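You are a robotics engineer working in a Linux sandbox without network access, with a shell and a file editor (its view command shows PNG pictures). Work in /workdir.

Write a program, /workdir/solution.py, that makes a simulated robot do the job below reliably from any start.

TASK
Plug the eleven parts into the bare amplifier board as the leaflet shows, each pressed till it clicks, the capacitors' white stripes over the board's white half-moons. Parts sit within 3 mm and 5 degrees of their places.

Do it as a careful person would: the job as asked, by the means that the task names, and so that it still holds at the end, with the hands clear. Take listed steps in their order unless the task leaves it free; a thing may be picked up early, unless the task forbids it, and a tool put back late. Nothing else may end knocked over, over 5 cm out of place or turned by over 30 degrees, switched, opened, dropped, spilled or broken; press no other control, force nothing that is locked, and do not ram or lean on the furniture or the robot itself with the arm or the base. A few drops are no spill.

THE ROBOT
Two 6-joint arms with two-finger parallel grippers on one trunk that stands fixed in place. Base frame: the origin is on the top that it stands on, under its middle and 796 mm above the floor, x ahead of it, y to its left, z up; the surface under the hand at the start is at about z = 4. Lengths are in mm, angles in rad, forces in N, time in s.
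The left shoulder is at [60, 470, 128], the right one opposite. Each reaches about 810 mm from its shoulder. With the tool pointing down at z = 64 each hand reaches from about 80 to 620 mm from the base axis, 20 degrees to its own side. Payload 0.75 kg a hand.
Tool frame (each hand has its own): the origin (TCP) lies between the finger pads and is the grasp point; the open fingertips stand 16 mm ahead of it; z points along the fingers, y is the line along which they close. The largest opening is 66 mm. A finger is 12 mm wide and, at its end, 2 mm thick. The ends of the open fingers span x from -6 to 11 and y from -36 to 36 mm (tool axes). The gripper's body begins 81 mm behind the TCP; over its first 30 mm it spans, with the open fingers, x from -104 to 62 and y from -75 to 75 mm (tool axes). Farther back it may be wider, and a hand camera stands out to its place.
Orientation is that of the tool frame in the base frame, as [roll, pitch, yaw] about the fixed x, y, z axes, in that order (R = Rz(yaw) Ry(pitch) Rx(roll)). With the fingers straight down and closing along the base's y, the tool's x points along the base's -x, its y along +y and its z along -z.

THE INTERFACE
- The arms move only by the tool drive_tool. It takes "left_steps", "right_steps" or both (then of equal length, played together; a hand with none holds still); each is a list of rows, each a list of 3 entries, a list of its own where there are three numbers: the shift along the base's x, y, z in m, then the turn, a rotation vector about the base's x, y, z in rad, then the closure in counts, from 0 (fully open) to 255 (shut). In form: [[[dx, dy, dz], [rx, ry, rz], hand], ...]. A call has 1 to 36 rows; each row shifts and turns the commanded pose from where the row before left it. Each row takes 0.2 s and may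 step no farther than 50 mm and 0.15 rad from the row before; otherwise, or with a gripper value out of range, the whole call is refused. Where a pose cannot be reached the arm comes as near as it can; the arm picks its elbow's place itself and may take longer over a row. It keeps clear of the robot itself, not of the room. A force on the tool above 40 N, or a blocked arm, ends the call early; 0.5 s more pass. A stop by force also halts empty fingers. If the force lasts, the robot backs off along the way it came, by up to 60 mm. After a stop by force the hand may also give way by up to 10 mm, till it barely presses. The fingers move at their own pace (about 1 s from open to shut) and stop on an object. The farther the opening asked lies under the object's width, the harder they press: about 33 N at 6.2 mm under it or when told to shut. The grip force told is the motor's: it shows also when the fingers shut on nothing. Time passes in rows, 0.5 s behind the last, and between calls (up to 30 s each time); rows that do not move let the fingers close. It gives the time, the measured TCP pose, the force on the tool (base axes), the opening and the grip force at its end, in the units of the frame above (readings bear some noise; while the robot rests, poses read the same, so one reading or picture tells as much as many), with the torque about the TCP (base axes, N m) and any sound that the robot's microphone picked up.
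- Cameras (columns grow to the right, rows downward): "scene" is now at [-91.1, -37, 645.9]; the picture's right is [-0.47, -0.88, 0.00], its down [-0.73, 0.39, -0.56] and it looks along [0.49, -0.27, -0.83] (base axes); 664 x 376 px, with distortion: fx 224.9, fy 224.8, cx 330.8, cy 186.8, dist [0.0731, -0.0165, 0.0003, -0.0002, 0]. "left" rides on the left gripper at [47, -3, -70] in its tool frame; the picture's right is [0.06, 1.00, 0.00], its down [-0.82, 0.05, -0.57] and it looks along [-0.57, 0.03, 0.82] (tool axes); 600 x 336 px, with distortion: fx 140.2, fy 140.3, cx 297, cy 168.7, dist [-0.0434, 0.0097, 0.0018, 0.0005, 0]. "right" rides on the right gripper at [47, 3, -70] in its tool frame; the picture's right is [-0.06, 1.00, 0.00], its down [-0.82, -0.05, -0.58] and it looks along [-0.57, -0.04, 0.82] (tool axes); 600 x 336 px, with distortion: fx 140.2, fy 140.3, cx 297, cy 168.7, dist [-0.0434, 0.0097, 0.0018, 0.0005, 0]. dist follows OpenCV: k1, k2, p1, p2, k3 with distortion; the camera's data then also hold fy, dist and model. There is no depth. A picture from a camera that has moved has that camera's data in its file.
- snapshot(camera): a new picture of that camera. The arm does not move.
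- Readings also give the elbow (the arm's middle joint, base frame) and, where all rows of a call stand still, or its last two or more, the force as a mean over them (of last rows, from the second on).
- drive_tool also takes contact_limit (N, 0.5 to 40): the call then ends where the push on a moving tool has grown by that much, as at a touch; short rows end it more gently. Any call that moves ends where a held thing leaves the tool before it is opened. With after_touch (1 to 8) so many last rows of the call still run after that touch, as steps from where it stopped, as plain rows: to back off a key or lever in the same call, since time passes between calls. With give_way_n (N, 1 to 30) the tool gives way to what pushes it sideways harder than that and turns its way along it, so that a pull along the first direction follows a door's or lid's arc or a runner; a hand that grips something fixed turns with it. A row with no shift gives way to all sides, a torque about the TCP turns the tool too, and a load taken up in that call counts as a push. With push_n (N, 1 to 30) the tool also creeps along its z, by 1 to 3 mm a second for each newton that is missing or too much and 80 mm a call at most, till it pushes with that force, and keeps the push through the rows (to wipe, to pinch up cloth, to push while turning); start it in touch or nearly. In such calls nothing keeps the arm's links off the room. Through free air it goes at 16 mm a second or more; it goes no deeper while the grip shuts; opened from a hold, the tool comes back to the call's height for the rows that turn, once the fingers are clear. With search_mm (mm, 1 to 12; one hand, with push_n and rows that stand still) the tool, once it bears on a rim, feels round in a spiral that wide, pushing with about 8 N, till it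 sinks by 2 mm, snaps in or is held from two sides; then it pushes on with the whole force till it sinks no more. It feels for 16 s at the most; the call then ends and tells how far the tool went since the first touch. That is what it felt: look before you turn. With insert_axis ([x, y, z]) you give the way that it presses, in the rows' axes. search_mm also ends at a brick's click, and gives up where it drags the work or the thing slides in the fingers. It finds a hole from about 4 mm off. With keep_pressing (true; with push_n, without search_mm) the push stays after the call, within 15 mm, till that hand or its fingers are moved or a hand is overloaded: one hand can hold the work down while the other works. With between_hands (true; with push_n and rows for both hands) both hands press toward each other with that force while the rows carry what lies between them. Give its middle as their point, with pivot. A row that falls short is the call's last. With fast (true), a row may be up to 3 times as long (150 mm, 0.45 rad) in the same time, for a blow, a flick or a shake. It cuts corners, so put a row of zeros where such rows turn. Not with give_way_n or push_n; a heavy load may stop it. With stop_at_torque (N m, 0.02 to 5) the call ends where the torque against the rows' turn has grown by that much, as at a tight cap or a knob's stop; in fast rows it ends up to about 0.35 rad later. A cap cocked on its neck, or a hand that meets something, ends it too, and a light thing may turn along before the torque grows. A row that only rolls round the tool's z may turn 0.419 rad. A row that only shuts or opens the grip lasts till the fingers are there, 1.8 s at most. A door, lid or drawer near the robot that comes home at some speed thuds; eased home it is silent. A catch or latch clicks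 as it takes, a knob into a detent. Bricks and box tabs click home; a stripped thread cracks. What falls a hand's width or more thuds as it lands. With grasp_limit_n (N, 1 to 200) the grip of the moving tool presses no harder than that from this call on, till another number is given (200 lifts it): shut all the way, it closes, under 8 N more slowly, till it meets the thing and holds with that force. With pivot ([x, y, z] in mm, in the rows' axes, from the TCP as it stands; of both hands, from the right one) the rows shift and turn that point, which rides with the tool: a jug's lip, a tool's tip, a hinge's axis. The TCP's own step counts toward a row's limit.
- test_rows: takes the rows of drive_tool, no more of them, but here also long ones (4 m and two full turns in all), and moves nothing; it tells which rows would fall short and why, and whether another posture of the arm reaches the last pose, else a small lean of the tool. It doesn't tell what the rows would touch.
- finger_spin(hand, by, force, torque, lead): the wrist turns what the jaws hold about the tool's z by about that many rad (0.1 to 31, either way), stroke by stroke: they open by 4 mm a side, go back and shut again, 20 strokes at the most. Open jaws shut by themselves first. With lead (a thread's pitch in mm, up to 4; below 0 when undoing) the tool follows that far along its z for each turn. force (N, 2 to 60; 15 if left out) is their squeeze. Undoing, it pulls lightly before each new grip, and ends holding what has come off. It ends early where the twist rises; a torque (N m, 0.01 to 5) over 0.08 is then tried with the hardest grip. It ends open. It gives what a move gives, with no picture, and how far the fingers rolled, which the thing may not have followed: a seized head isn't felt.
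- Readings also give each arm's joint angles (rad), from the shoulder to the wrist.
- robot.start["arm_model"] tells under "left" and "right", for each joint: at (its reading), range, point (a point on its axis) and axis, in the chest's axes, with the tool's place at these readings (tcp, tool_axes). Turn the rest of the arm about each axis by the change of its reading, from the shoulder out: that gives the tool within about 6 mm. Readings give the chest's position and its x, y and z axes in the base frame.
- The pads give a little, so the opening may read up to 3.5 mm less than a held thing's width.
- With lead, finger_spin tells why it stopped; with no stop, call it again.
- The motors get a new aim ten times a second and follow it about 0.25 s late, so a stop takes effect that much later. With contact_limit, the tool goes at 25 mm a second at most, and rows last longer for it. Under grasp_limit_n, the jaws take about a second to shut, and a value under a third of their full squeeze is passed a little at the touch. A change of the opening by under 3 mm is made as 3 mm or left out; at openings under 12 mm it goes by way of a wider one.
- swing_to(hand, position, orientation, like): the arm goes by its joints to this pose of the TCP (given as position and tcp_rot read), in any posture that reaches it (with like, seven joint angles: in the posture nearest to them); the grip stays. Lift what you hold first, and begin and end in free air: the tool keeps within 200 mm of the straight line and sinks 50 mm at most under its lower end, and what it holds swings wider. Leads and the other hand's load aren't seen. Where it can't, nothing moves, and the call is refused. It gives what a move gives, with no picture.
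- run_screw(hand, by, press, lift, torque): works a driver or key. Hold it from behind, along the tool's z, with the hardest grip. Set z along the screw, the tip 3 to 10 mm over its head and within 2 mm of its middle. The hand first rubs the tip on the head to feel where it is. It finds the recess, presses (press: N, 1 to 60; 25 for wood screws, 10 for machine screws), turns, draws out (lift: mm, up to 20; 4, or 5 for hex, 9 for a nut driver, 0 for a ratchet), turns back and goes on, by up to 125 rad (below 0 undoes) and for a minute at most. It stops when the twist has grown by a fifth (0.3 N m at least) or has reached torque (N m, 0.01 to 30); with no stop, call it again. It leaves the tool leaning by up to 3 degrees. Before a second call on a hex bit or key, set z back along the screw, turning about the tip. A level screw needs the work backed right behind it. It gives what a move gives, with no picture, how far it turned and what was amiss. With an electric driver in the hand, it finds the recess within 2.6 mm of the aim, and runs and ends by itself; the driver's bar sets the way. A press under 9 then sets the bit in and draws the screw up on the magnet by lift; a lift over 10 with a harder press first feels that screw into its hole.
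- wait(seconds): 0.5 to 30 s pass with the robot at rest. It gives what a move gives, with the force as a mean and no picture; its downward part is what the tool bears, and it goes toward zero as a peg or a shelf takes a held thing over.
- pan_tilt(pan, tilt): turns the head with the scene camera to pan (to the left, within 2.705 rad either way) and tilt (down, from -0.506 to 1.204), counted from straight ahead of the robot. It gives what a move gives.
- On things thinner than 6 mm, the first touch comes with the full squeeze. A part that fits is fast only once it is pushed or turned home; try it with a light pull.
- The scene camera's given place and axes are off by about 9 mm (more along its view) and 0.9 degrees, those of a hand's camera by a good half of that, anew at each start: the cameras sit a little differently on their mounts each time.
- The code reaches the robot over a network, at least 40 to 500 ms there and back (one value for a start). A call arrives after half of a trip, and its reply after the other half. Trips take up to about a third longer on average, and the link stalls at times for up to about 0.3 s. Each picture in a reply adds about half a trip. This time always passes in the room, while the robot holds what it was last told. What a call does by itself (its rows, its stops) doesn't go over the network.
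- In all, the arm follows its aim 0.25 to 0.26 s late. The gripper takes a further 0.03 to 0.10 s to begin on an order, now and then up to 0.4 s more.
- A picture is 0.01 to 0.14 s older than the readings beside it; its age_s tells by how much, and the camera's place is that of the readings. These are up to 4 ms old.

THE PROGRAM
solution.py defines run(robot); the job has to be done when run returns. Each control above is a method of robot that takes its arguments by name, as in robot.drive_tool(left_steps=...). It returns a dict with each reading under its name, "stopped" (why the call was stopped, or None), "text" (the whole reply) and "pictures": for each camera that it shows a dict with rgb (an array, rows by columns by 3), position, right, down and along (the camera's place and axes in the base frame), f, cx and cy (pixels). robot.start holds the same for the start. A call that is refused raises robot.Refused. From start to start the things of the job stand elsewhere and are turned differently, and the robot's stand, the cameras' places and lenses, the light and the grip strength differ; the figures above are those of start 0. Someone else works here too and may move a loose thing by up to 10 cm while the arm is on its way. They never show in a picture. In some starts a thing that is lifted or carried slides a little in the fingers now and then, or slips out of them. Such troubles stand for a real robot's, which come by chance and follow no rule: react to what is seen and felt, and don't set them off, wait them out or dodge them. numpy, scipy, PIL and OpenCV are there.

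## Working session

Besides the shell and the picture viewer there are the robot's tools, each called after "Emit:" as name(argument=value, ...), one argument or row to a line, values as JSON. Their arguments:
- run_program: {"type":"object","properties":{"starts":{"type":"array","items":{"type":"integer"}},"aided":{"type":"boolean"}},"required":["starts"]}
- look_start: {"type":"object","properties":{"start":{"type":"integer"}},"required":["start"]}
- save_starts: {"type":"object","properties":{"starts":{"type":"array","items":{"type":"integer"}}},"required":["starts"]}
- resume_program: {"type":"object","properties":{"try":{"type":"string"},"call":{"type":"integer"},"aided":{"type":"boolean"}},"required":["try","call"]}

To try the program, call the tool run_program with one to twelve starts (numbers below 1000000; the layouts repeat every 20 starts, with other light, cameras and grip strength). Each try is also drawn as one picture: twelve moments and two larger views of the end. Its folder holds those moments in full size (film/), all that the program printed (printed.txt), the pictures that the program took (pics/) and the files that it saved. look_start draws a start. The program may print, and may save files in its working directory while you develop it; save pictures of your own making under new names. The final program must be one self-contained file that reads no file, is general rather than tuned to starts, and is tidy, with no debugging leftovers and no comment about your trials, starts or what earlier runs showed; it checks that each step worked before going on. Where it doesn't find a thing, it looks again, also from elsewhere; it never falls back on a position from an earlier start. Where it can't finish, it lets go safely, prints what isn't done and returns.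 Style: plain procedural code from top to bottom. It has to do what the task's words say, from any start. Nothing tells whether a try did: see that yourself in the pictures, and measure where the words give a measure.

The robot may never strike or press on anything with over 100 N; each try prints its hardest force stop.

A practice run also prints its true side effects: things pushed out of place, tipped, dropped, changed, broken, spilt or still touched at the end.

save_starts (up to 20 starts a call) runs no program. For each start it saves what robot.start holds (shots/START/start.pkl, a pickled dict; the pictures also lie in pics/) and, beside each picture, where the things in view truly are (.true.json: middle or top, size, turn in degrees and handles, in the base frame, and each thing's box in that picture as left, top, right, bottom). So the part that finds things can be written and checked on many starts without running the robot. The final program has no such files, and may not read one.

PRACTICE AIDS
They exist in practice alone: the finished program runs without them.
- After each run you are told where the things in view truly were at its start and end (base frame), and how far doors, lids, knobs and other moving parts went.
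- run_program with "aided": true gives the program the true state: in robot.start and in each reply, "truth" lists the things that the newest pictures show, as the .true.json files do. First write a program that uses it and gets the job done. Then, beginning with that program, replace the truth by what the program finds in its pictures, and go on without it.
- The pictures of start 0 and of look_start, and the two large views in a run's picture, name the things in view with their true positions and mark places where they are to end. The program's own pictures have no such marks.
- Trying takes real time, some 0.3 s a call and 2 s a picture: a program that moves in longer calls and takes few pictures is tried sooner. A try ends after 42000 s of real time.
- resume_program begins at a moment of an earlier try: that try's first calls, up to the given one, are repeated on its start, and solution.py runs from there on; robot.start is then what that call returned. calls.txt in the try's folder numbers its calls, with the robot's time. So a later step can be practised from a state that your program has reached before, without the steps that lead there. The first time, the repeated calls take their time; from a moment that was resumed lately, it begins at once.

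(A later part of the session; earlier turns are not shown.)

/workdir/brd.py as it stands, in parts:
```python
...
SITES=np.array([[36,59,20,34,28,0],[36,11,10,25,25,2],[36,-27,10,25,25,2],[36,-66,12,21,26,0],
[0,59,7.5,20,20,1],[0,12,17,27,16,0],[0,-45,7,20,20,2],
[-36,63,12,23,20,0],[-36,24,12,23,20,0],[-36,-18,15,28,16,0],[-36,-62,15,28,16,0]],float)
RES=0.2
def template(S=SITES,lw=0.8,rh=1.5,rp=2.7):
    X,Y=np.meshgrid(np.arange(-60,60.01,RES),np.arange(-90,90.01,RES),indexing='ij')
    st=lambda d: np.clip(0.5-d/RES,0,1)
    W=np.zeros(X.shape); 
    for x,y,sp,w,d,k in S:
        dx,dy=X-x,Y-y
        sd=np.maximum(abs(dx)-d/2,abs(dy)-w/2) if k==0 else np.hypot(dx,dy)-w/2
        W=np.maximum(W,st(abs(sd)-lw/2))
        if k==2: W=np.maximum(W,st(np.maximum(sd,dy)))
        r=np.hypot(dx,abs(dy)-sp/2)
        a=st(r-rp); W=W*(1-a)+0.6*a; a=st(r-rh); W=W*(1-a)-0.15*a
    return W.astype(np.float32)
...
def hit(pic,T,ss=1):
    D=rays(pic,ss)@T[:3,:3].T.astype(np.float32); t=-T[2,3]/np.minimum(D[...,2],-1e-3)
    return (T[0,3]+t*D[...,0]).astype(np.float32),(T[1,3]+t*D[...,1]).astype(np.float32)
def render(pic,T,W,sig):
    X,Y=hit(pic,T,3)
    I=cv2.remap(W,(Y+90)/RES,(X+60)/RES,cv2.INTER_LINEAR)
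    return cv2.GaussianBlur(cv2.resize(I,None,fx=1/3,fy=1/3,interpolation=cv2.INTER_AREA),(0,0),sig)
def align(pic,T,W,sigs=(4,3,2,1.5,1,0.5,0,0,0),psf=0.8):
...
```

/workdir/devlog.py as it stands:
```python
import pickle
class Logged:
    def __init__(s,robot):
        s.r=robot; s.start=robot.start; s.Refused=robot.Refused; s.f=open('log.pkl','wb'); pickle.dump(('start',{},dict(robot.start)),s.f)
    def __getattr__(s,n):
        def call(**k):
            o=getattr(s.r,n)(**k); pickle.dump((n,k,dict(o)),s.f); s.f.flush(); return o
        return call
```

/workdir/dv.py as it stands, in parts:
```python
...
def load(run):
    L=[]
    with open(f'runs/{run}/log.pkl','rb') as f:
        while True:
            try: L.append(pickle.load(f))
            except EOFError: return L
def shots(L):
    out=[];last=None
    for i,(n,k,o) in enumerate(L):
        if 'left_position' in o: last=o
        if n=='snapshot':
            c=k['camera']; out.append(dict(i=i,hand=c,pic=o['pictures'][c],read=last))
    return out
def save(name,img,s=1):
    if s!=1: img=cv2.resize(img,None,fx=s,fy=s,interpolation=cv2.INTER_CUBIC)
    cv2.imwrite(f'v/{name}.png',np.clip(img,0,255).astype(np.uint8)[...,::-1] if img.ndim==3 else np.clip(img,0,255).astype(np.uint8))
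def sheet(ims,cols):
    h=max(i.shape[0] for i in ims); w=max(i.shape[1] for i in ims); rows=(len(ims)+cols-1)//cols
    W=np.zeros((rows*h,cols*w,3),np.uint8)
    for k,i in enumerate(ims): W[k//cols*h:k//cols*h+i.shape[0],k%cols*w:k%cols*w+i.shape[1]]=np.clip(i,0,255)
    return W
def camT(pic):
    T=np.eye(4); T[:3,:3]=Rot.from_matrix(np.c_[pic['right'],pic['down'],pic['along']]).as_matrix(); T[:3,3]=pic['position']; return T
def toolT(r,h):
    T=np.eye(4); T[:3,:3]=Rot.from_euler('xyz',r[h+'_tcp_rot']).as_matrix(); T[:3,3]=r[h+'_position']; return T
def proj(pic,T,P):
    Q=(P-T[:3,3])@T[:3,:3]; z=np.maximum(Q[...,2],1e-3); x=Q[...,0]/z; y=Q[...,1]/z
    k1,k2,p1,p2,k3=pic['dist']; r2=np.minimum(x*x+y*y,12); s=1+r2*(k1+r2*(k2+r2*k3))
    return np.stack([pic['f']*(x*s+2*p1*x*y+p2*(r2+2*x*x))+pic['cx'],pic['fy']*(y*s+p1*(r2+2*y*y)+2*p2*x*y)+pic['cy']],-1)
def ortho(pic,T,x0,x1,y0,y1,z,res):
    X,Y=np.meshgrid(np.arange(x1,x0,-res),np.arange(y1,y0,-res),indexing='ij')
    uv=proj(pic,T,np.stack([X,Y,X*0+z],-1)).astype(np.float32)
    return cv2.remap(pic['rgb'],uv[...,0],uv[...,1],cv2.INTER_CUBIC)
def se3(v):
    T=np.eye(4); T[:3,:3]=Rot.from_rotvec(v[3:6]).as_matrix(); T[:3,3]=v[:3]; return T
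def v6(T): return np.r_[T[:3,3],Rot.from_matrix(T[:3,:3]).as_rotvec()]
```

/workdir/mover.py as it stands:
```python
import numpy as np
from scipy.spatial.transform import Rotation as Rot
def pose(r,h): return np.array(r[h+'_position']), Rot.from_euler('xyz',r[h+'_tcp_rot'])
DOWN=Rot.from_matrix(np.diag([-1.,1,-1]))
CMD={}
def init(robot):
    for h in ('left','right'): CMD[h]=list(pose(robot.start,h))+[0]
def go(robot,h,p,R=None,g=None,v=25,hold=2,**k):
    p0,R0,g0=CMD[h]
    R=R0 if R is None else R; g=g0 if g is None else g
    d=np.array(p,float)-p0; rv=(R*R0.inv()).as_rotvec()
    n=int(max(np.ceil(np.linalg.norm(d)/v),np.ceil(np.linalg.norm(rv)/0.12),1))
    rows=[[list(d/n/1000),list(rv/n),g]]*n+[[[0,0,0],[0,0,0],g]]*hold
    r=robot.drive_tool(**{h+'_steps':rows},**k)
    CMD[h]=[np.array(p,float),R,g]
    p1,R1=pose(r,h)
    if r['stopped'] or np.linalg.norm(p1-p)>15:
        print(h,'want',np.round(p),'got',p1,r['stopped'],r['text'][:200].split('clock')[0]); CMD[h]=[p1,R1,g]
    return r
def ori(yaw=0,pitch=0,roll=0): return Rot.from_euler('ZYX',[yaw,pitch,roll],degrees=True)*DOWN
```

```bash
cd /workdir; cat > kin.py <<'E'
from dv import *
SIDE={'left':-1,'right':1}
def ry(a): return se3([0,0,0,0,a,0])
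def rz(a): return se3([0,0,0,0,0,a])
def tr(x,y,z): return se3([x,y,z,0,0,0])
def frames(h,q):
    F=[tr(60,-470*SIDE[h],128)@rz(q[0])]
    F.append(F[-1]@ry(q[1])); F.append(F[-1]@tr(59.55,0,300)@ry(q[2])); F.append(F[-1]@tr(0,0,200)@rz(q[3]))
    F.append(F[-1]@tr(0,0,100)@ry(q[4])); F.append(F[-1]@tr(0,0,95)@rz(q[5])); F.append(F[-1]@tr(0,0,104.7))
    return F
def fk(h,q): return frames(h,q)[-1]
def jac(h,q):
    F=frames(h,q); p=F[-1][:3,3]; J=[]
    for f,a in zip(F,(2,1,1,2,1,2)): J.append(np.r_[np.cross(f[:3,a],p-f[:3,3]),f[:3,a]])
    return np.array(J).T
def joints(r,h):
    a=np.array(r[h+'_joint angles'])[[0,1,3,4,5,6]]; a[[0,3,5]]*=SIDE[h]; return a
def precise(r,h):
    q=joints(r,h); T=toolT(r,h)
    for _ in range(3):
        F=fk(h,q); e=np.r_[T[:3,3]-F[:3,3],Rot.from_matrix(T[:3,:3]@F[:3,:3].T).as_rotvec()]
        q=q+np.linalg.solve(jac(h,q),e)
    return q
def grav(h,q):
    F=frames(h,q); ms=[(1,(20,0,200),0.79),(2,(0,0,105),0.32),(3,(0,0,51),0.41),(4,(0,0,47),0.115),(5,(-15,0,10),0.62)]
    t=np.zeros(6)
    for k,c,m in ms:
        p=(F[k]@np.r_[c,1])[:3]
        for j in range(k+1): t[j]+=F[j][:3,(2,1,1,2,1,2)[j]]@np.cross(p-F[j][:3,3],[0,0,-9.81*m])/1000
    return t
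E
cat > t2.py <<'E'
from brd import *; from kin import *
from scipy.optimize import least_squares
L=load('004_start12'); S=shots(L); Ts=pickle.load(open('ts.pkl','rb'))
for h in ('left','right'):
    print(h,np.std([precise(s['read'],h)-joints(s['read'],h) for s in S],0)*1000,np.mean([precise(s['read'],h)-joints(s['read'],h) for s in S],0)*1000)
    X=[v6(np.linalg.inv(toolT(s['read'],h))@camT(s['pic'])) for s in S if s['hand']==h]; print(np.mean(X,0),np.std(X,0)*[1,1,1,57,57,57])
for s in S: s['q']=precise(s['read'],s['hand']); s['g']=grav(s['hand'],s['q']); s['X']=np.linalg.inv(toolT(s['read'],s['hand']))@camT(s['pic'])
def pred(p,s):
    a=p[4:22] if s['hand']=='right' else p[22:40]
    return np.linalg.inv(se3([357+p[0],-105+p[1],24+p[2],0,0,p[3]]))@fk(s['hand'],s['q']+a[:6]+a[6:12]*s['g'])@s['X']@se3(a[12:18])
sig=np.r_[.3,.3,3,.005,np.tile(np.r_[[.02]*6,[.01]*6,3,3,6,.01,.01,.01],2)]
def res(p,good):
    return np.r_[np.concatenate([v6(np.linalg.inv(pred(p,S[i]))@Ts[i][0])/[.5,.5,.5,.004,.004,.004] for i in good]),p/sig]
good=[i for i in range(len(S)) if Ts[i][1]['rms']<17 and i!=42]
p=least_squares(res,np.zeros(40),args=(good,),loss='soft_l1').x
W=template()
for i,s in enumerate(S): Ts[i]=align(s['pic'],pred(p,s),W,sigs=(2,1.5,1,.5,0,0,0))
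pickle.dump(Ts,open('ts.pkl','wb'))
good=[i for i in range(len(S)) if Ts[i][1]['rms']<17 and Ts[i][1]['n']>3000]
p=least_squares(res,p,args=(good,),loss='soft_l1').x
print(p[:4])
for a in (p[4:22],p[22:]): print(np.degrees(a[:6]),np.degrees(a[6:12]),a[12:15],np.degrees(a[15:]))
for i in good: print(i,Ts[i][1]['n'],v6(np.linalg.inv(pred(p,S[i]))@Ts[i][0])*[1,1,1,57,57,57],S[i]['g'][1:])
E
python3 t2.py
```

```text
left [0.7  0.85 0.97 0.85 0.81 0.8 ] [-0.22 -0.61  0.74  0.73 -0.95 -1.26]
[ 47.87  -2.99 -70.63  -0.49  -0.46   1.46] [0.32 0.31 0.14 0.04 0.04 0.04]
right [0.68 0.89 0.94 0.88 0.9  0.87] [ 0.21 -0.1   0.46 -0.5  -0.72  0.91]
[ 48.02   2.78 -69.43  -0.47  -0.5    1.57] [0.23 0.29 0.22 0.04 0.04 0.04]
[ 0.72  1.09 -4.09  0.  ]
[-0.19 -0.23  0.79  2.   -0.79 -1.27] [ 0.    0.06 -0.24  0.22  1.01  0.08] [-5.34  0.79 -7.03] [0.01 0.39 0.1 ]
[ 0.53 -0.46  0.3   0.1   0.34 -0.34] [-0.    0.02  0.18  0.24 -0.03 -0.07] [ 2.76 -1.98  3.66] [-0.07 -0.13 -0.3 ]
0 5790 [ 1.94  1.71  0.37  0.28 -0.02 -0.36] [ 6.65  3.55  0.07  0.05 -0.  ]
1 9137 [-0.2   0.38 -0.11  0.02  0.17 -0.06] [6.66 3.52 0.07 0.06 0.  ]
2 10457 [ 0.54 -0.57  0.18 -0.26 -0.07  0.01] [6.53 3.36 0.07 0.06 0.  ]
3 16927 [-1.48 -0.73 -0.15 -0.58  0.57  0.08] [ 7.34  3.41  0.07  0.05 -0.  ]
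4 18627 [-0.33  0.68 -0.34  0.21 -0.09  0.03] [ 6.49  3.26  0.06  0.05 -0.  ]
5 8919 [-0.76 -0.76  0.31 -0.49  0.4   0.11] [ 6.93  3.36  0.07  0.05 -0.  ]
6 9496 [ 1.65  0.06 -1.04  0.11 -0.57 -0.04] [ 6.02  3.2   0.07  0.05 -0.  ]
7 9267 [ 0.72 -0.39  0.11 -0.53  0.17  0.2 ] [ 6.95  3.2  -0.15 -0.15 -0.  ]
8 9632 [ 0.33 -2.55 -0.2  -0.2  -0.25 -0.3 ] [ 5.81  3.37  0.31  0.07 -0.  ]
9 10034 [ 0.96  0.17  0.03 -0.84 -0.4  -0.04] [ 5.66  3.49 -0.13  0.23  0.04]
10 9781 [-2.1  -1.31  0.06 -0.06  0.75  0.04] [ 7.64  3.27  0.23 -0.2  -0.04]
11 12296 [-0.46  0.93 -0.18  0.23 -0.04  0.15] [6.72 3.45 0.01 0.07 0.  ]
12 15682 [ 0.03 -1.53 -1.13 -0.32 -0.2  -0.14] [ 6.69  3.43 -0.06  0.05  0.  ]
13 11985 [-1.49  0.81  0.53  0.2   0.62  0.09] [ 6.58  3.35  0.1  -0.03 -0.  ]
14 14442 [-0.42  3.06  1.12  0.94  0.53 -0.15] [ 6.53  3.3   0.06 -0.09 -0.  ]
15 6671 [-0.12  2.12 -5.2   0.26 -0.63 -0.36] [ 4.57  3.29  0.06  0.06 -0.  ]
16 7075 [-0.97 -0.32 -1.2  -0.6   0.76 -0.07] [ 8.47  3.54  0.08  0.04 -0.  ]
17 4865 [ 2.69  0.12  0.45  0.2  -0.35  0.15] [ 5.73  3.33  0.08  0.03 -0.  ]
19 3821 [-1.52  1.38 -2.74  0.63  0.32  0.26] [ 3.82  3.47  0.11  0.28 -0.  ]
20 3465 [-1.83 -0.45  0.27 -0.01  0.6  -0.04] [ 7.91  3.44  0.33 -0.06 -0.  ]
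21 9924 [ 1.08  0.27  0.14 -0.06 -0.19 -0.22] [ 6.75  3.48  0.08  0.04 -0.  ]
22 3041 [ 4.45 -0.18  0.71  0.11 -0.75  0.3 ] [ 5.77  3.29  0.08  0.03 -0.  ]
24 5064 [ 2.33 -0.48  0.52  0.06 -0.29  0.17] [ 5.76  3.29  0.08  0.03 -0.  ]
25 5623 [ 1.53 -0.38  0.26  0.08 -0.27  0.08] [ 7.27  3.52 -0.07  0.05 -0.  ]
26 9001 [-0.23  0.19 -0.11  0.04  0.05  0.  ] [ 7.3   3.53 -0.08  0.05  0.  ]
27 8571 [-0.15 -1.    0.05 -0.36  0.02 -0.02] [ 8.14  3.54 -0.08  0.04 -0.  ]
28 16581 [-0.5   0.24 -0.99 -0.05  0.2   0.08] [ 8.14  3.54 -0.08  0.05 -0.  ]
29 3496 [ 0.54  1.11  0.25  0.43 -0.06  0.4 ] [ 8.1   3.49 -0.09  0.02  0.  ]
31 4856 [ 0.01 -0.1   0.33 -0.09  0.05 -0.02] [ 7.85  3.58 -0.02  0.08 -0.  ]
32 4126 [ 0.61 -0.33  0.19 -0.21 -0.07  0.2 ] [ 7.91  3.56  0.06  0.07 -0.  ]
33 6112 [-0.36  1.09 -1.7   0.01 -0.12 -0.05] [ 7.89  3.5   0.1   0.01 -0.  ]
34 21890 [ 0.98  0.12  5.08  0.66 -1.02 -0.07] [ 7.84  3.46 -0.1  -0.02  0.  ]
35 12864 [ 0.87 -1.52  0.03 -0.06  0.04 -0.4 ] [ 8.12  3.62 -0.35  0.1  -0.  ]
36 7707 [-0.59  0.97  0.08  0.31  0.06  0.06] [ 7.62  3.69  0.07  0.27 -0.04]
37 5739 [ -5.52 -23.    -9.55  -7.41   3.02  -2.34] [ 7.91  3.33 -0.18 -0.17  0.03]
39 9395 [-0.2   0.2  -0.02  0.    0.02  0.01] [ 7.35  3.52 -0.07  0.04  0.  ]
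```

```bash
cd /workdir; cat > t3.py <<'E'
from brd import *
L=load('004_start12'); S=shots(L); Ts=pickle.load(open('ts.pkl','rb'))
use=[1,2,3,4,5,6,9,10,11,12,13,14,21,26,27,28,34,35,36,39]
St=SITES.copy(); G=np.array([0.8,1.5,2.7])
for it in range(4):
    W=template(St,*G); blur=lambda W:cv2.GaussianBlur(W,(0,0),1.2)
    D=[]
    for j in range(5):
        a=St.copy(); a[:,j]+=0.2; b=St.copy(); b[:,j]-=0.2; D.append(blur(template(a,*G)-template(b,*G))/0.4)
    for j in range(3):
        e=np.eye(3)[j]*0.2; D.append(blur(template(St,*(G+e))-template(St,*(G-e)))/0.4)
    H=np.eye(58)*300; g=np.zeros(58)
    for i in use:
        pic=S[i]['pic']; psf=1.0 if S[i]['hand']=='right' else 0.55
        T,inf=align(pic,Ts[i][0],W,sigs=(0,0),psf=psf); Ts[i]=(T,inf); m=inf['m']; X,Y=hit(pic,T)
        near=np.argmin(np.hypot(X[m][:,None]-St[:,0],Y[m][:,None]-St[:,1]),1)
        R=[render(pic,T,d,psf)[m]*inf['gain'] for d in D]
        A=np.array([R[j]*(near==k) for k in range(11) for j in range(5)]+R[5:]).T
        P=np.c_[X[m],Y[m],0*X[m]]; uv=proj(pic,T,P); J=[]; gy,gx=np.gradient(render(pic,T,blur(W),psf))
        for k in range(6):
            e=np.zeros(6); e[k]=0.1 if k<3 else 1e-3
            d=(proj(pic,T@se3(e),P)-uv)/e[k]; J.append(-(gx[m]*d[:,0]+gy[m]*d[:,1]))
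        N=np.c_[inf['B'],np.array(J).T]; w=np.sqrt(inf['w'])[:,None]; Q,_=np.linalg.qr(N*w)
        r=(pic['rgb'][...,0][m]-inf['B']@inf['c'][:4])*w[:,0]; A=A*w; A-=Q@(Q.T@A); H+=A.T@A; g+=A.T@r
    d=np.linalg.solve(H,g); St[:,:5]+=d[:55].reshape(11,5); G+=d[55:]
print(St,G,[round(Ts[i][1]['rms'],1) for i in use])
acc=0;ws=0
for i in use:
    pic=S[i]['pic']; T=Ts[i][0]; o=ortho(pic,T,-70,70,-105,105,0,0.15).astype(np.float32)
    X,Y=np.meshgrid(np.arange(70,-70,-.15),np.arange(105,-105,-.15),indexing='ij')
    w=(1e2/np.sqrt((X-T[0,3])**2+(Y-T[1,3])**2+T[2,3]**2))**8*(3 if S[i]['hand']=='left' else 1)
    b=cv2.blur(o,(25,25)); fing=((b.max(2)<62)&(b[...,1]<1.2*b[...,0])).astype(np.uint8); fing=cv2.dilate(cv2.morphologyEx(fing,cv2.MORPH_OPEN,np.ones((35,35))),np.ones((51,51)))
    w=w*(1-fing)+1e-6; acc=acc+o*w[...,None]; ws=ws+w
save('a',acc/ws[...,None]); pickle.dump(Ts,open('ts.pkl','wb'))
E
time python3 t3.py
```

```text
[[ 36.34  59.38  20.04  32.97  26.89   0.  ]
 [ 36.13  11.31   9.85  24.73  25.     2.  ]
 [ 36.09 -26.8    9.74  24.72  25.     2.  ]
 [ 36.01 -64.86  11.03  19.75  24.91   0.  ]
 [  0.03  59.5    8.21  19.69  19.53   1.  ]
 [  0.07  11.33  17.51  26.04  14.73   0.  ]
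 [ -0.02 -44.82   6.81  19.79  19.98   2.  ]
 [-36.03  63.55  13.    21.7   18.22   0.  ]
 [-36.03  23.53  12.99  21.64  18.26   0.  ]
 [-36.09 -18.58  15.06  26.75  14.67   0.  ]
 [-36.17 -62.59  15.    26.77  14.63   0.  ]] [0.7  1.58 2.93] [np.float64(8.1), np.float64(8.2), np.float64(7.6), np.float64(8.0), np.float64(8.5), np.float64(8.1), np.float64(7.1), np.float64(7.8), np.float64(6.5), np.float64(8.4), np.float64(6.7), np.float64(7.2), np.float64(8.0), np.float64(8.3), np.float64(8.9), np.float64(8.7), np.float64(10.0), np.float64(9.8), np.float64(9.2), np.float64(8.9)]
real	0m45.118s
user	0m51.168s
sys	0m5.997s
```

View /workdir/v/a.png

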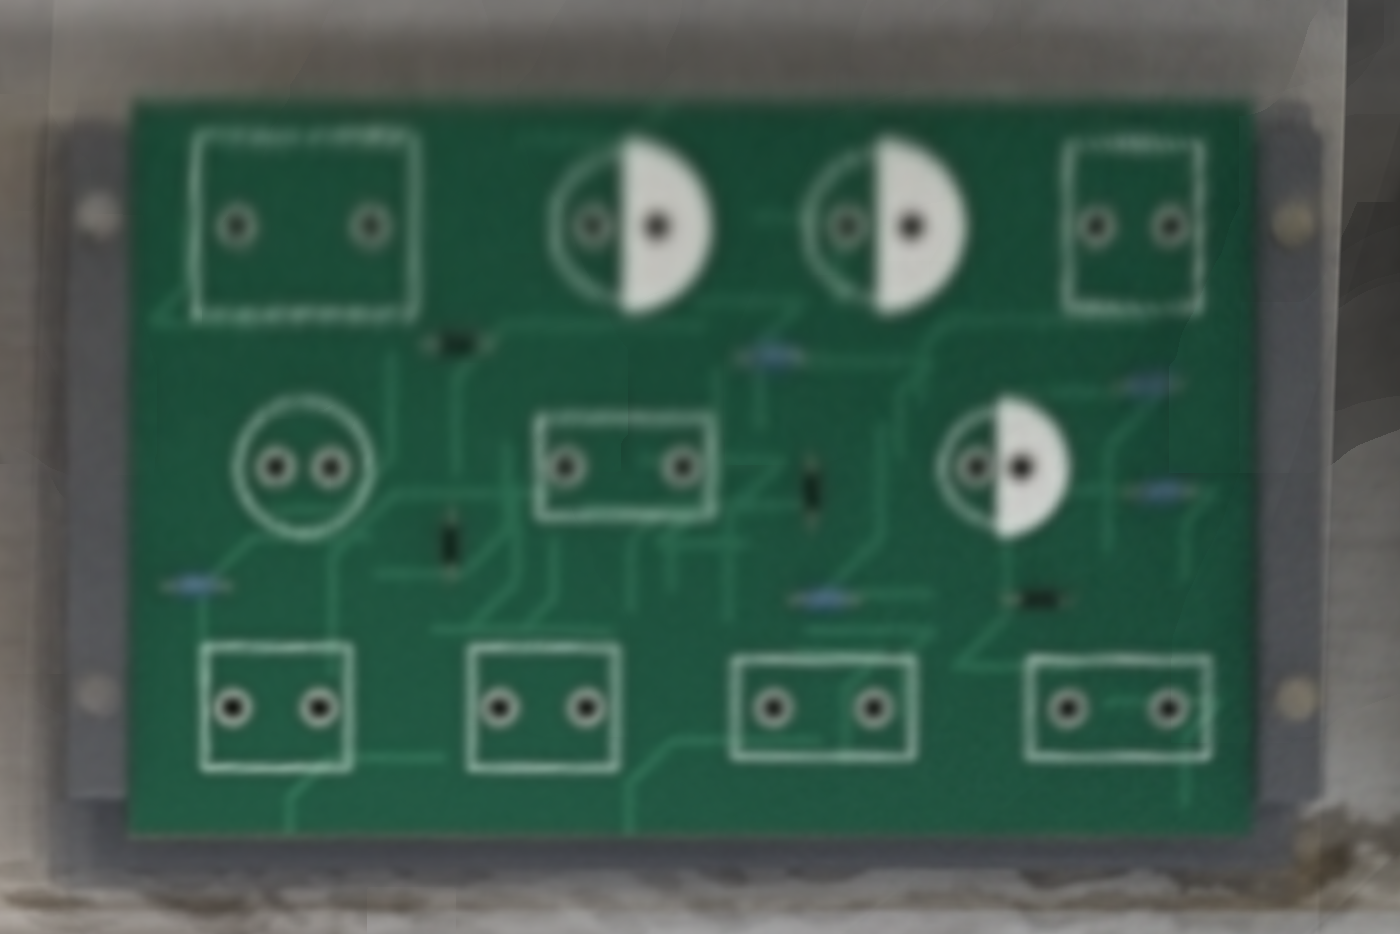

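```bash
cd /workdir
sed -i 's/^SITES=.*/SITES=np.array([[36,58,20,33,27,0],[36,10,10,24.8,24.8,2],[36,-28,10,24.8,24.8,2],[36,-66,11,19.8,24.9,0],/; s/^\[0,59,7.5.*/[0,58,8,19.7,19.7,1],[0,10,17.5,26,14.7,0],[0,-46,7,19.8,19.8,2],/; s/^\[-36,63,12.*/[-36,62,13,21.7,18.2,0],[-36,22,13,21.7,18.2,0],[-36,-20,15,26.8,14.7,0],[-36,-64,15,26.8,14.7,0]],float)/; s/lw=0.8,rh=1.5,rp=2.7/lw=0.7,rh=1.6,rp=2.9/' brd.py
cat > e3.py <<'E'
def run(robot):
    robot=Logged(robot); init(robot)
    go(robot,'right',[260,-250,200],ori(0,0,0),v=40,hold=0)
    for (x,y,z,yaw,pitch,roll) in [(350,60,130,0,0,0),(390,50,75,0,0,0),(400,120,75,0,10,0),(330,50,70,0,0,0),(330,125,70,0,0,0),(290,60,60,0,0,0),(340,50,80,-90,0,0),(340,90,80,-150,0,0),(340,90,80,60,0,0)]:
        go(robot,'left',[x,y,z],ori(yaw,pitch,roll),v=40,hold=1); robot.snapshot(camera='left')
    go(robot,'left',[260,80,130],ori(0,0,0),v=40,hold=0)
    for (x,y,z,yaw,pitch,roll) in [(390,-330,75,0,0,0),(370,-280,70,0,-10,0),(380,-300,80,-70,0,0),(340,-300,70,0,0,0)]:
        go(robot,'right',[x,y,z],ori(yaw,pitch,roll),v=40,hold=1); robot.snapshot(camera='right')
    go(robot,'right',[250,-150,200],ori(0,0,0),v=40,hold=0)
    go(robot,'right',[250,-60,190],Rot.from_euler('x',90,degrees=True)*ori(90,0,0),v=40,hold=0)
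    for yaw in (0,-45,-90,-180):
        go(robot,'left',[260,80,100],ori(yaw,0,0),v=40,hold=1); robot.snapshot(camera='right')
    robot.pan_tilt(pan=0.1,tilt=0.9); robot.snapshot(camera='scene')
E
cat devlog.py mover.py e3.py > solution.py
```

```text
(no output)
```

Emit:
run_program(
  starts=[4,11,32],
  aided=true,
)

```text
start 4: the program ran to its end; ended at 59 s after 40 calls; force stops 0; side effects: none; picture: runs/005_start4/film.png
truly, at the start (base frame, mm): bare amplifier board in its holder middle [357.0, -105.0, 16.0], turned -90.0 degrees; yellow transformer middle [274.0, 27.0, 12.0], turned -105.0 degrees; tall black striped capacitor middle [389.0, -260.0, 29.0], turned 90.0 degrees; tall black striped capacitor middle [387.0, 45.0, 29.0], turned -90.0 degrees; upright cooling block middle [390.0, -360.0, 27.0], turned -90.0 degrees; copper choke coil middle [390.0, -310.0, 23.0], turned -90.0 degrees; red film capacitor middle [332.0, 5.0, 10.0], turned -103.0 degrees; short blue striped capacitor middle [385.0, 11.0, 10.0], turned -101.0 degrees; orange speaker relay middle [327.0, 145.0, 22.0], turned -90.0 degrees; orange speaker relay middle [329.0, -284.0, 22.0], turned -90.0 degrees; green terminal block middle [286.0, 71.0, 10.0], turned 95.0 degrees; green terminal block middle [330.0, -336.0, 21.0], turned -90.0 degrees; pink slotted parts stand middle [357.0, 95.0, 10.0], turned -90.0 degrees; amplifier leaflet middle [513.0, -37.0, 147.0], turned -90.0 degrees; multimeter range dial middle [363.0, -453.0, 42.0], turned to 0.0 degrees (shut -120.0, open 80.0); multimeter zero knob middle [387.0, -496.0, 42.0], turned to -60.0 degrees (shut -90.0, open 90.0)
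truly, at the end (base frame, mm): bare amplifier board in its holder middle [357.0, -105.0, 16.0], turned -90.0 degrees; yellow transformer middle [274.0, 27.0, 12.0], turned -105.0 degrees; tall black striped capacitor middle [387.0, 45.0, 29.0], turned -90.0 degrees; red film capacitor middle [332.0, 5.0, 10.0], turned -103.0 degrees; short blue striped capacitor middle [385.0, 11.0, 10.0], turned -101.0 degrees; orange speaker relay middle [327.0, 145.0, 22.0], turned -90.0 degrees; orange speaker relay middle [329.0, -284.0, 22.0], turned -90.0 degrees; green terminal block middle [286.0, 71.0, 10.0], turned 95.0 degrees; green terminal block middle [330.0, -336.0, 21.0], turned -90.0 degrees; pink slotted parts stand middle [357.0, 95.0, 10.0], turned -90.0 degrees; black test probe middle [233.0, -49.0, 6.0], turned 91.0 degrees; red test probe middle [269.0, -64.0, 6.0], turned 87.0 degrees; cream power strip middle [409.0, 253.0, 17.0], turned -147.0 degrees; amplifier leaflet middle [531.0, -29.0, 148.0], turned -94.0 degrees; soldering iron plug middle [462.0, 283.0, 27.0], turned -147.0 degrees; blue rag middle [329.0, 380.0, 15.0], its own corners [[360.0, 442.0, 1.0], [445.0, 324.0, 21.0], [342.0, 355.0, 38.0], [226.0, 486.0, 4.0]], 27% lying open
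truly, parts that move: multimeter range dial turns from -120 (shut) to 80 (open) degrees: 0 at the start, 0 to 0 on the way, 0 at the end; multimeter zero knob turns from -90 (shut) to 90 (open) degrees: -60 at the start, -60 to -60 on the way, -60 at the end
left want [260  80 130] got [335.9  89.6  75. ] None 
left want [260  80 100] got [332.9  89.1  77.2] None 
left want [260  80 100] got [332.3  88.8  77.4] None

start 11: the program ran to its end; ended at 47 s after 40 calls; force stops 0; side effects: none; picture: runs/005_start11/film.png
truly, at the start (base frame, mm): bare amplifier board in its holder middle [359.0, -96.0, 16.0], turned -92.0 degrees; yellow transformer middle [387.0, 145.0, 25.0], turned -90.0 degrees; tall black striped capacitor middle [387.0, -255.0, 29.0], turned 90.0 degrees; tall black striped capacitor middle [227.0, 71.0, 9.0], turned 164.0 degrees; upright cooling block middle [387.0, -355.0, 27.0], turned -90.0 degrees; copper choke coil middle [387.0, -305.0, 23.0], turned -90.0 degrees; red film capacitor middle [327.0, 95.0, 23.0], turned -90.0 degrees; short blue striped capacitor middle [429.0, 76.0, 11.0], turned -80.0 degrees; orange speaker relay middle [259.0, 105.0, 8.0], turned -22.0 degrees; orange speaker relay middle [327.0, -279.0, 22.0], turned -90.0 degrees; green terminal block middle [327.0, 45.0, 21.0], turned -90.0 degrees; green terminal block middle [327.0, -331.0, 21.0], turned -90.0 degrees; pink slotted parts stand middle [357.0, 95.0, 10.0], turned -90.0 degrees; amplifier leaflet middle [513.0, -37.0, 147.0], turned -90.0 degrees; white slotted parts stand middle [357.0, -305.0, 10.0], turned -90.0 degrees; cream power strip middle [409.0, 253.0, 17.0], turned -147.0 degrees
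truly, at the end (base frame, mm): bare amplifier board in its holder middle [359.0, -96.0, 16.0], turned -92.0 degrees; yellow transformer middle [387.0, 145.0, 25.0], turned -90.0 degrees; tall black striped capacitor middle [227.0, 71.0, 9.0], turned 164.0 degrees; upright cooling block middle [387.0, -355.0, 27.0], turned -90.0 degrees; red film capacitor middle [327.0, 95.0, 23.0], turned -90.0 degrees; short blue striped capacitor middle [429.0, 76.0, 11.0], turned -80.0 degrees; orange speaker relay middle [259.0, 105.0, 8.0], turned -22.0 degrees; green terminal block middle [327.0, 45.0, 21.0], turned -90.0 degrees; green terminal block middle [327.0, -331.0, 21.0], turned -90.0 degrees; pink slotted parts stand middle [357.0, 95.0, 10.0], turned -90.0 degrees; black test probe middle [233.0, -49.0, 6.0], turned 91.0 degrees; red test probe middle [269.0, -64.0, 6.0], turned 87.0 degrees; cream power strip middle [409.0, 253.0, 17.0], turned -147.0 degrees; amplifier leaflet middle [538.0, -27.0, 148.0], turned -95.0 degrees; soldering iron plug middle [462.0, 283.0, 27.0], turned -147.0 degrees; blue rag middle [329.0, 380.0, 15.0], its own corners [[360.0, 442.0, 1.0], [445.0, 324.0, 21.0], [342.0, 355.0, 38.0], [226.0, 486.0, 4.0]], 27% lying open
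truly, parts that move: multimeter range dial turns from -120 (shut) to 80 (open) degrees: 0 at the start, 0 to 0 on the way, 0 at the end
left want [260  80 130] got [334.9  90.6  73.3] None 
left want [260  80 100] got [333.5  90.7  75.4] None 
left want [260  80 100] got [331.8  89.4  75.7] None

start 32: the program ran to its end; ended at 49 s after 40 calls; force stops 0; side effects: none; picture: runs/005_start32/film.png
truly, at the start (base frame, mm): bare amplifier board in its holder middle [357.0, -105.0, 16.0], turned -90.0 degrees; yellow transformer middle [386.0, 138.0, 25.0], turned -91.0 degrees; tall black striped capacitor middle [387.0, -255.0, 29.0], turned 90.0 degrees; tall black striped capacitor middle [383.0, 38.0, 29.0], turned -91.0 degrees; upright cooling block middle [387.0, -355.0, 27.0], turned -90.0 degrees; copper choke coil middle [387.0, -305.0, 23.0], turned -90.0 degrees; red film capacitor middle [324.0, 90.0, 23.0], turned -91.0 degrees; short blue striped capacitor middle [384.0, 88.0, 24.0], turned 89.0 degrees; orange speaker relay middle [326.0, 140.0, 22.0], turned -91.0 degrees; orange speaker relay middle [327.0, -279.0, 22.0], turned -90.0 degrees; green terminal block middle [323.0, 40.0, 21.0], turned -91.0 degrees; green terminal block middle [327.0, -331.0, 21.0], turned -90.0 degrees; pink slotted parts stand middle [354.0, 89.0, 10.0], turned -91.0 degrees; amplifier leaflet middle [513.0, -37.0, 147.0], turned -90.0 degrees; white slotted parts stand middle [357.0, -305.0, 10.0], turned -90.0 degrees; solder spool middle [471.0, -295.0, 26.0], turned -65.0 degrees
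truly, at the end (base frame, mm): bare amplifier board in its holder middle [357.0, -105.0, 16.0], turned -90.0 degrees; yellow transformer middle [386.0, 138.0, 25.0], turned -91.0 degrees; tall black striped capacitor middle [383.0, 38.0, 29.0], turned -91.0 degrees; red film capacitor middle [324.0, 90.0, 23.0], turned -91.0 degrees; short blue striped capacitor middle [384.0, 88.0, 24.0], turned 89.0 degrees; orange speaker relay middle [326.0, 140.0, 22.0], turned -91.0 degrees; orange speaker relay middle [327.0, -279.0, 22.0], turned -90.0 degrees; green terminal block middle [323.0, 40.0, 21.0], turned -91.0 degrees; green terminal block middle [327.0, -331.0, 21.0], turned -90.0 degrees; pink slotted parts stand middle [354.0, 89.0, 10.0], turned -91.0 degrees; black test probe middle [233.0, -49.0, 6.0], turned 91.0 degrees; red test probe middle [269.0, -64.0, 6.0], turned 87.0 degrees; cream power strip middle [409.0, 253.0, 17.0], turned -147.0 degrees; amplifier leaflet middle [535.0, -28.0, 148.0], turned -95.0 degrees; soldering iron plug middle [462.0, 284.0, 27.0], turned -147.0 degrees; white slotted parts stand middle [357.0, -305.0, 10.0], turned -90.0 degrees
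truly, parts that move: multimeter range dial turns from -120 (shut) to 80 (open) degrees: 0 at the start, 0 to 0 on the way, 0 at the end
left want [260  80 130] got [334.5  90.   74. ] None 
left want [260  80 100] got [333.5  90.1  76.2] None 
left want [260  80 100] got [331.4  89.1  76.4] None
```

```bash
cd /workdir; ls -la --time-style=full-iso runs/00[5-7]*/ | grep -E "runs|calls|log"
```

```text
runs/005_start11/:
-rw-r--r-- 1 agent agent      780 1970-01-01 00:00:00.000000000 +0000 calls.txt
-rw-r--r-- 1 agent agent 13147226 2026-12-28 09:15:12.731286293 +0000 log.pkl
runs/005_start32/:
-rw-r--r-- 1 agent agent      780 1970-01-01 00:00:00.000000000 +0000 calls.txt
-rw-r--r-- 1 agent agent 13146939 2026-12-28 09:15:09.379286152 +0000 log.pkl
runs/005_start4/:
-rw-r--r-- 1 agent agent      784 1970-01-01 00:00:00.000000000 +0000 calls.txt
-rw-r--r-- 1 agent agent 13147370 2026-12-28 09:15:34.207287199 +0000 log.pkl
```

```bash
cd /workdir
python3 - <<'E'
from dv import *
S=shots(load('005_start32')); S4=shots(load('005_start4')); S11=shots(load('005_start11'))
c=lambda s,x0,y0,w,h,k: cv2.resize(s['pic']['rgb'][::-1,::-1][y0:y0+h,x0:x0+w],None,fx=k,fy=k,interpolation=cv2.INTER_CUBIC)
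save('a',sheet([c(s,150,140,300,168,2) for s in (S[1],S[2],S[3],S[4],S[6],S[7],S[9],S[10],S[11],S4[5],S4[3],S11[5])],3))
save('b',sheet([s['pic']['rgb'][::-1,::-1] for s in S[13:16]]+[S[17]['pic']['rgb']],2),1.3)
E
```

```text
(no output)
```

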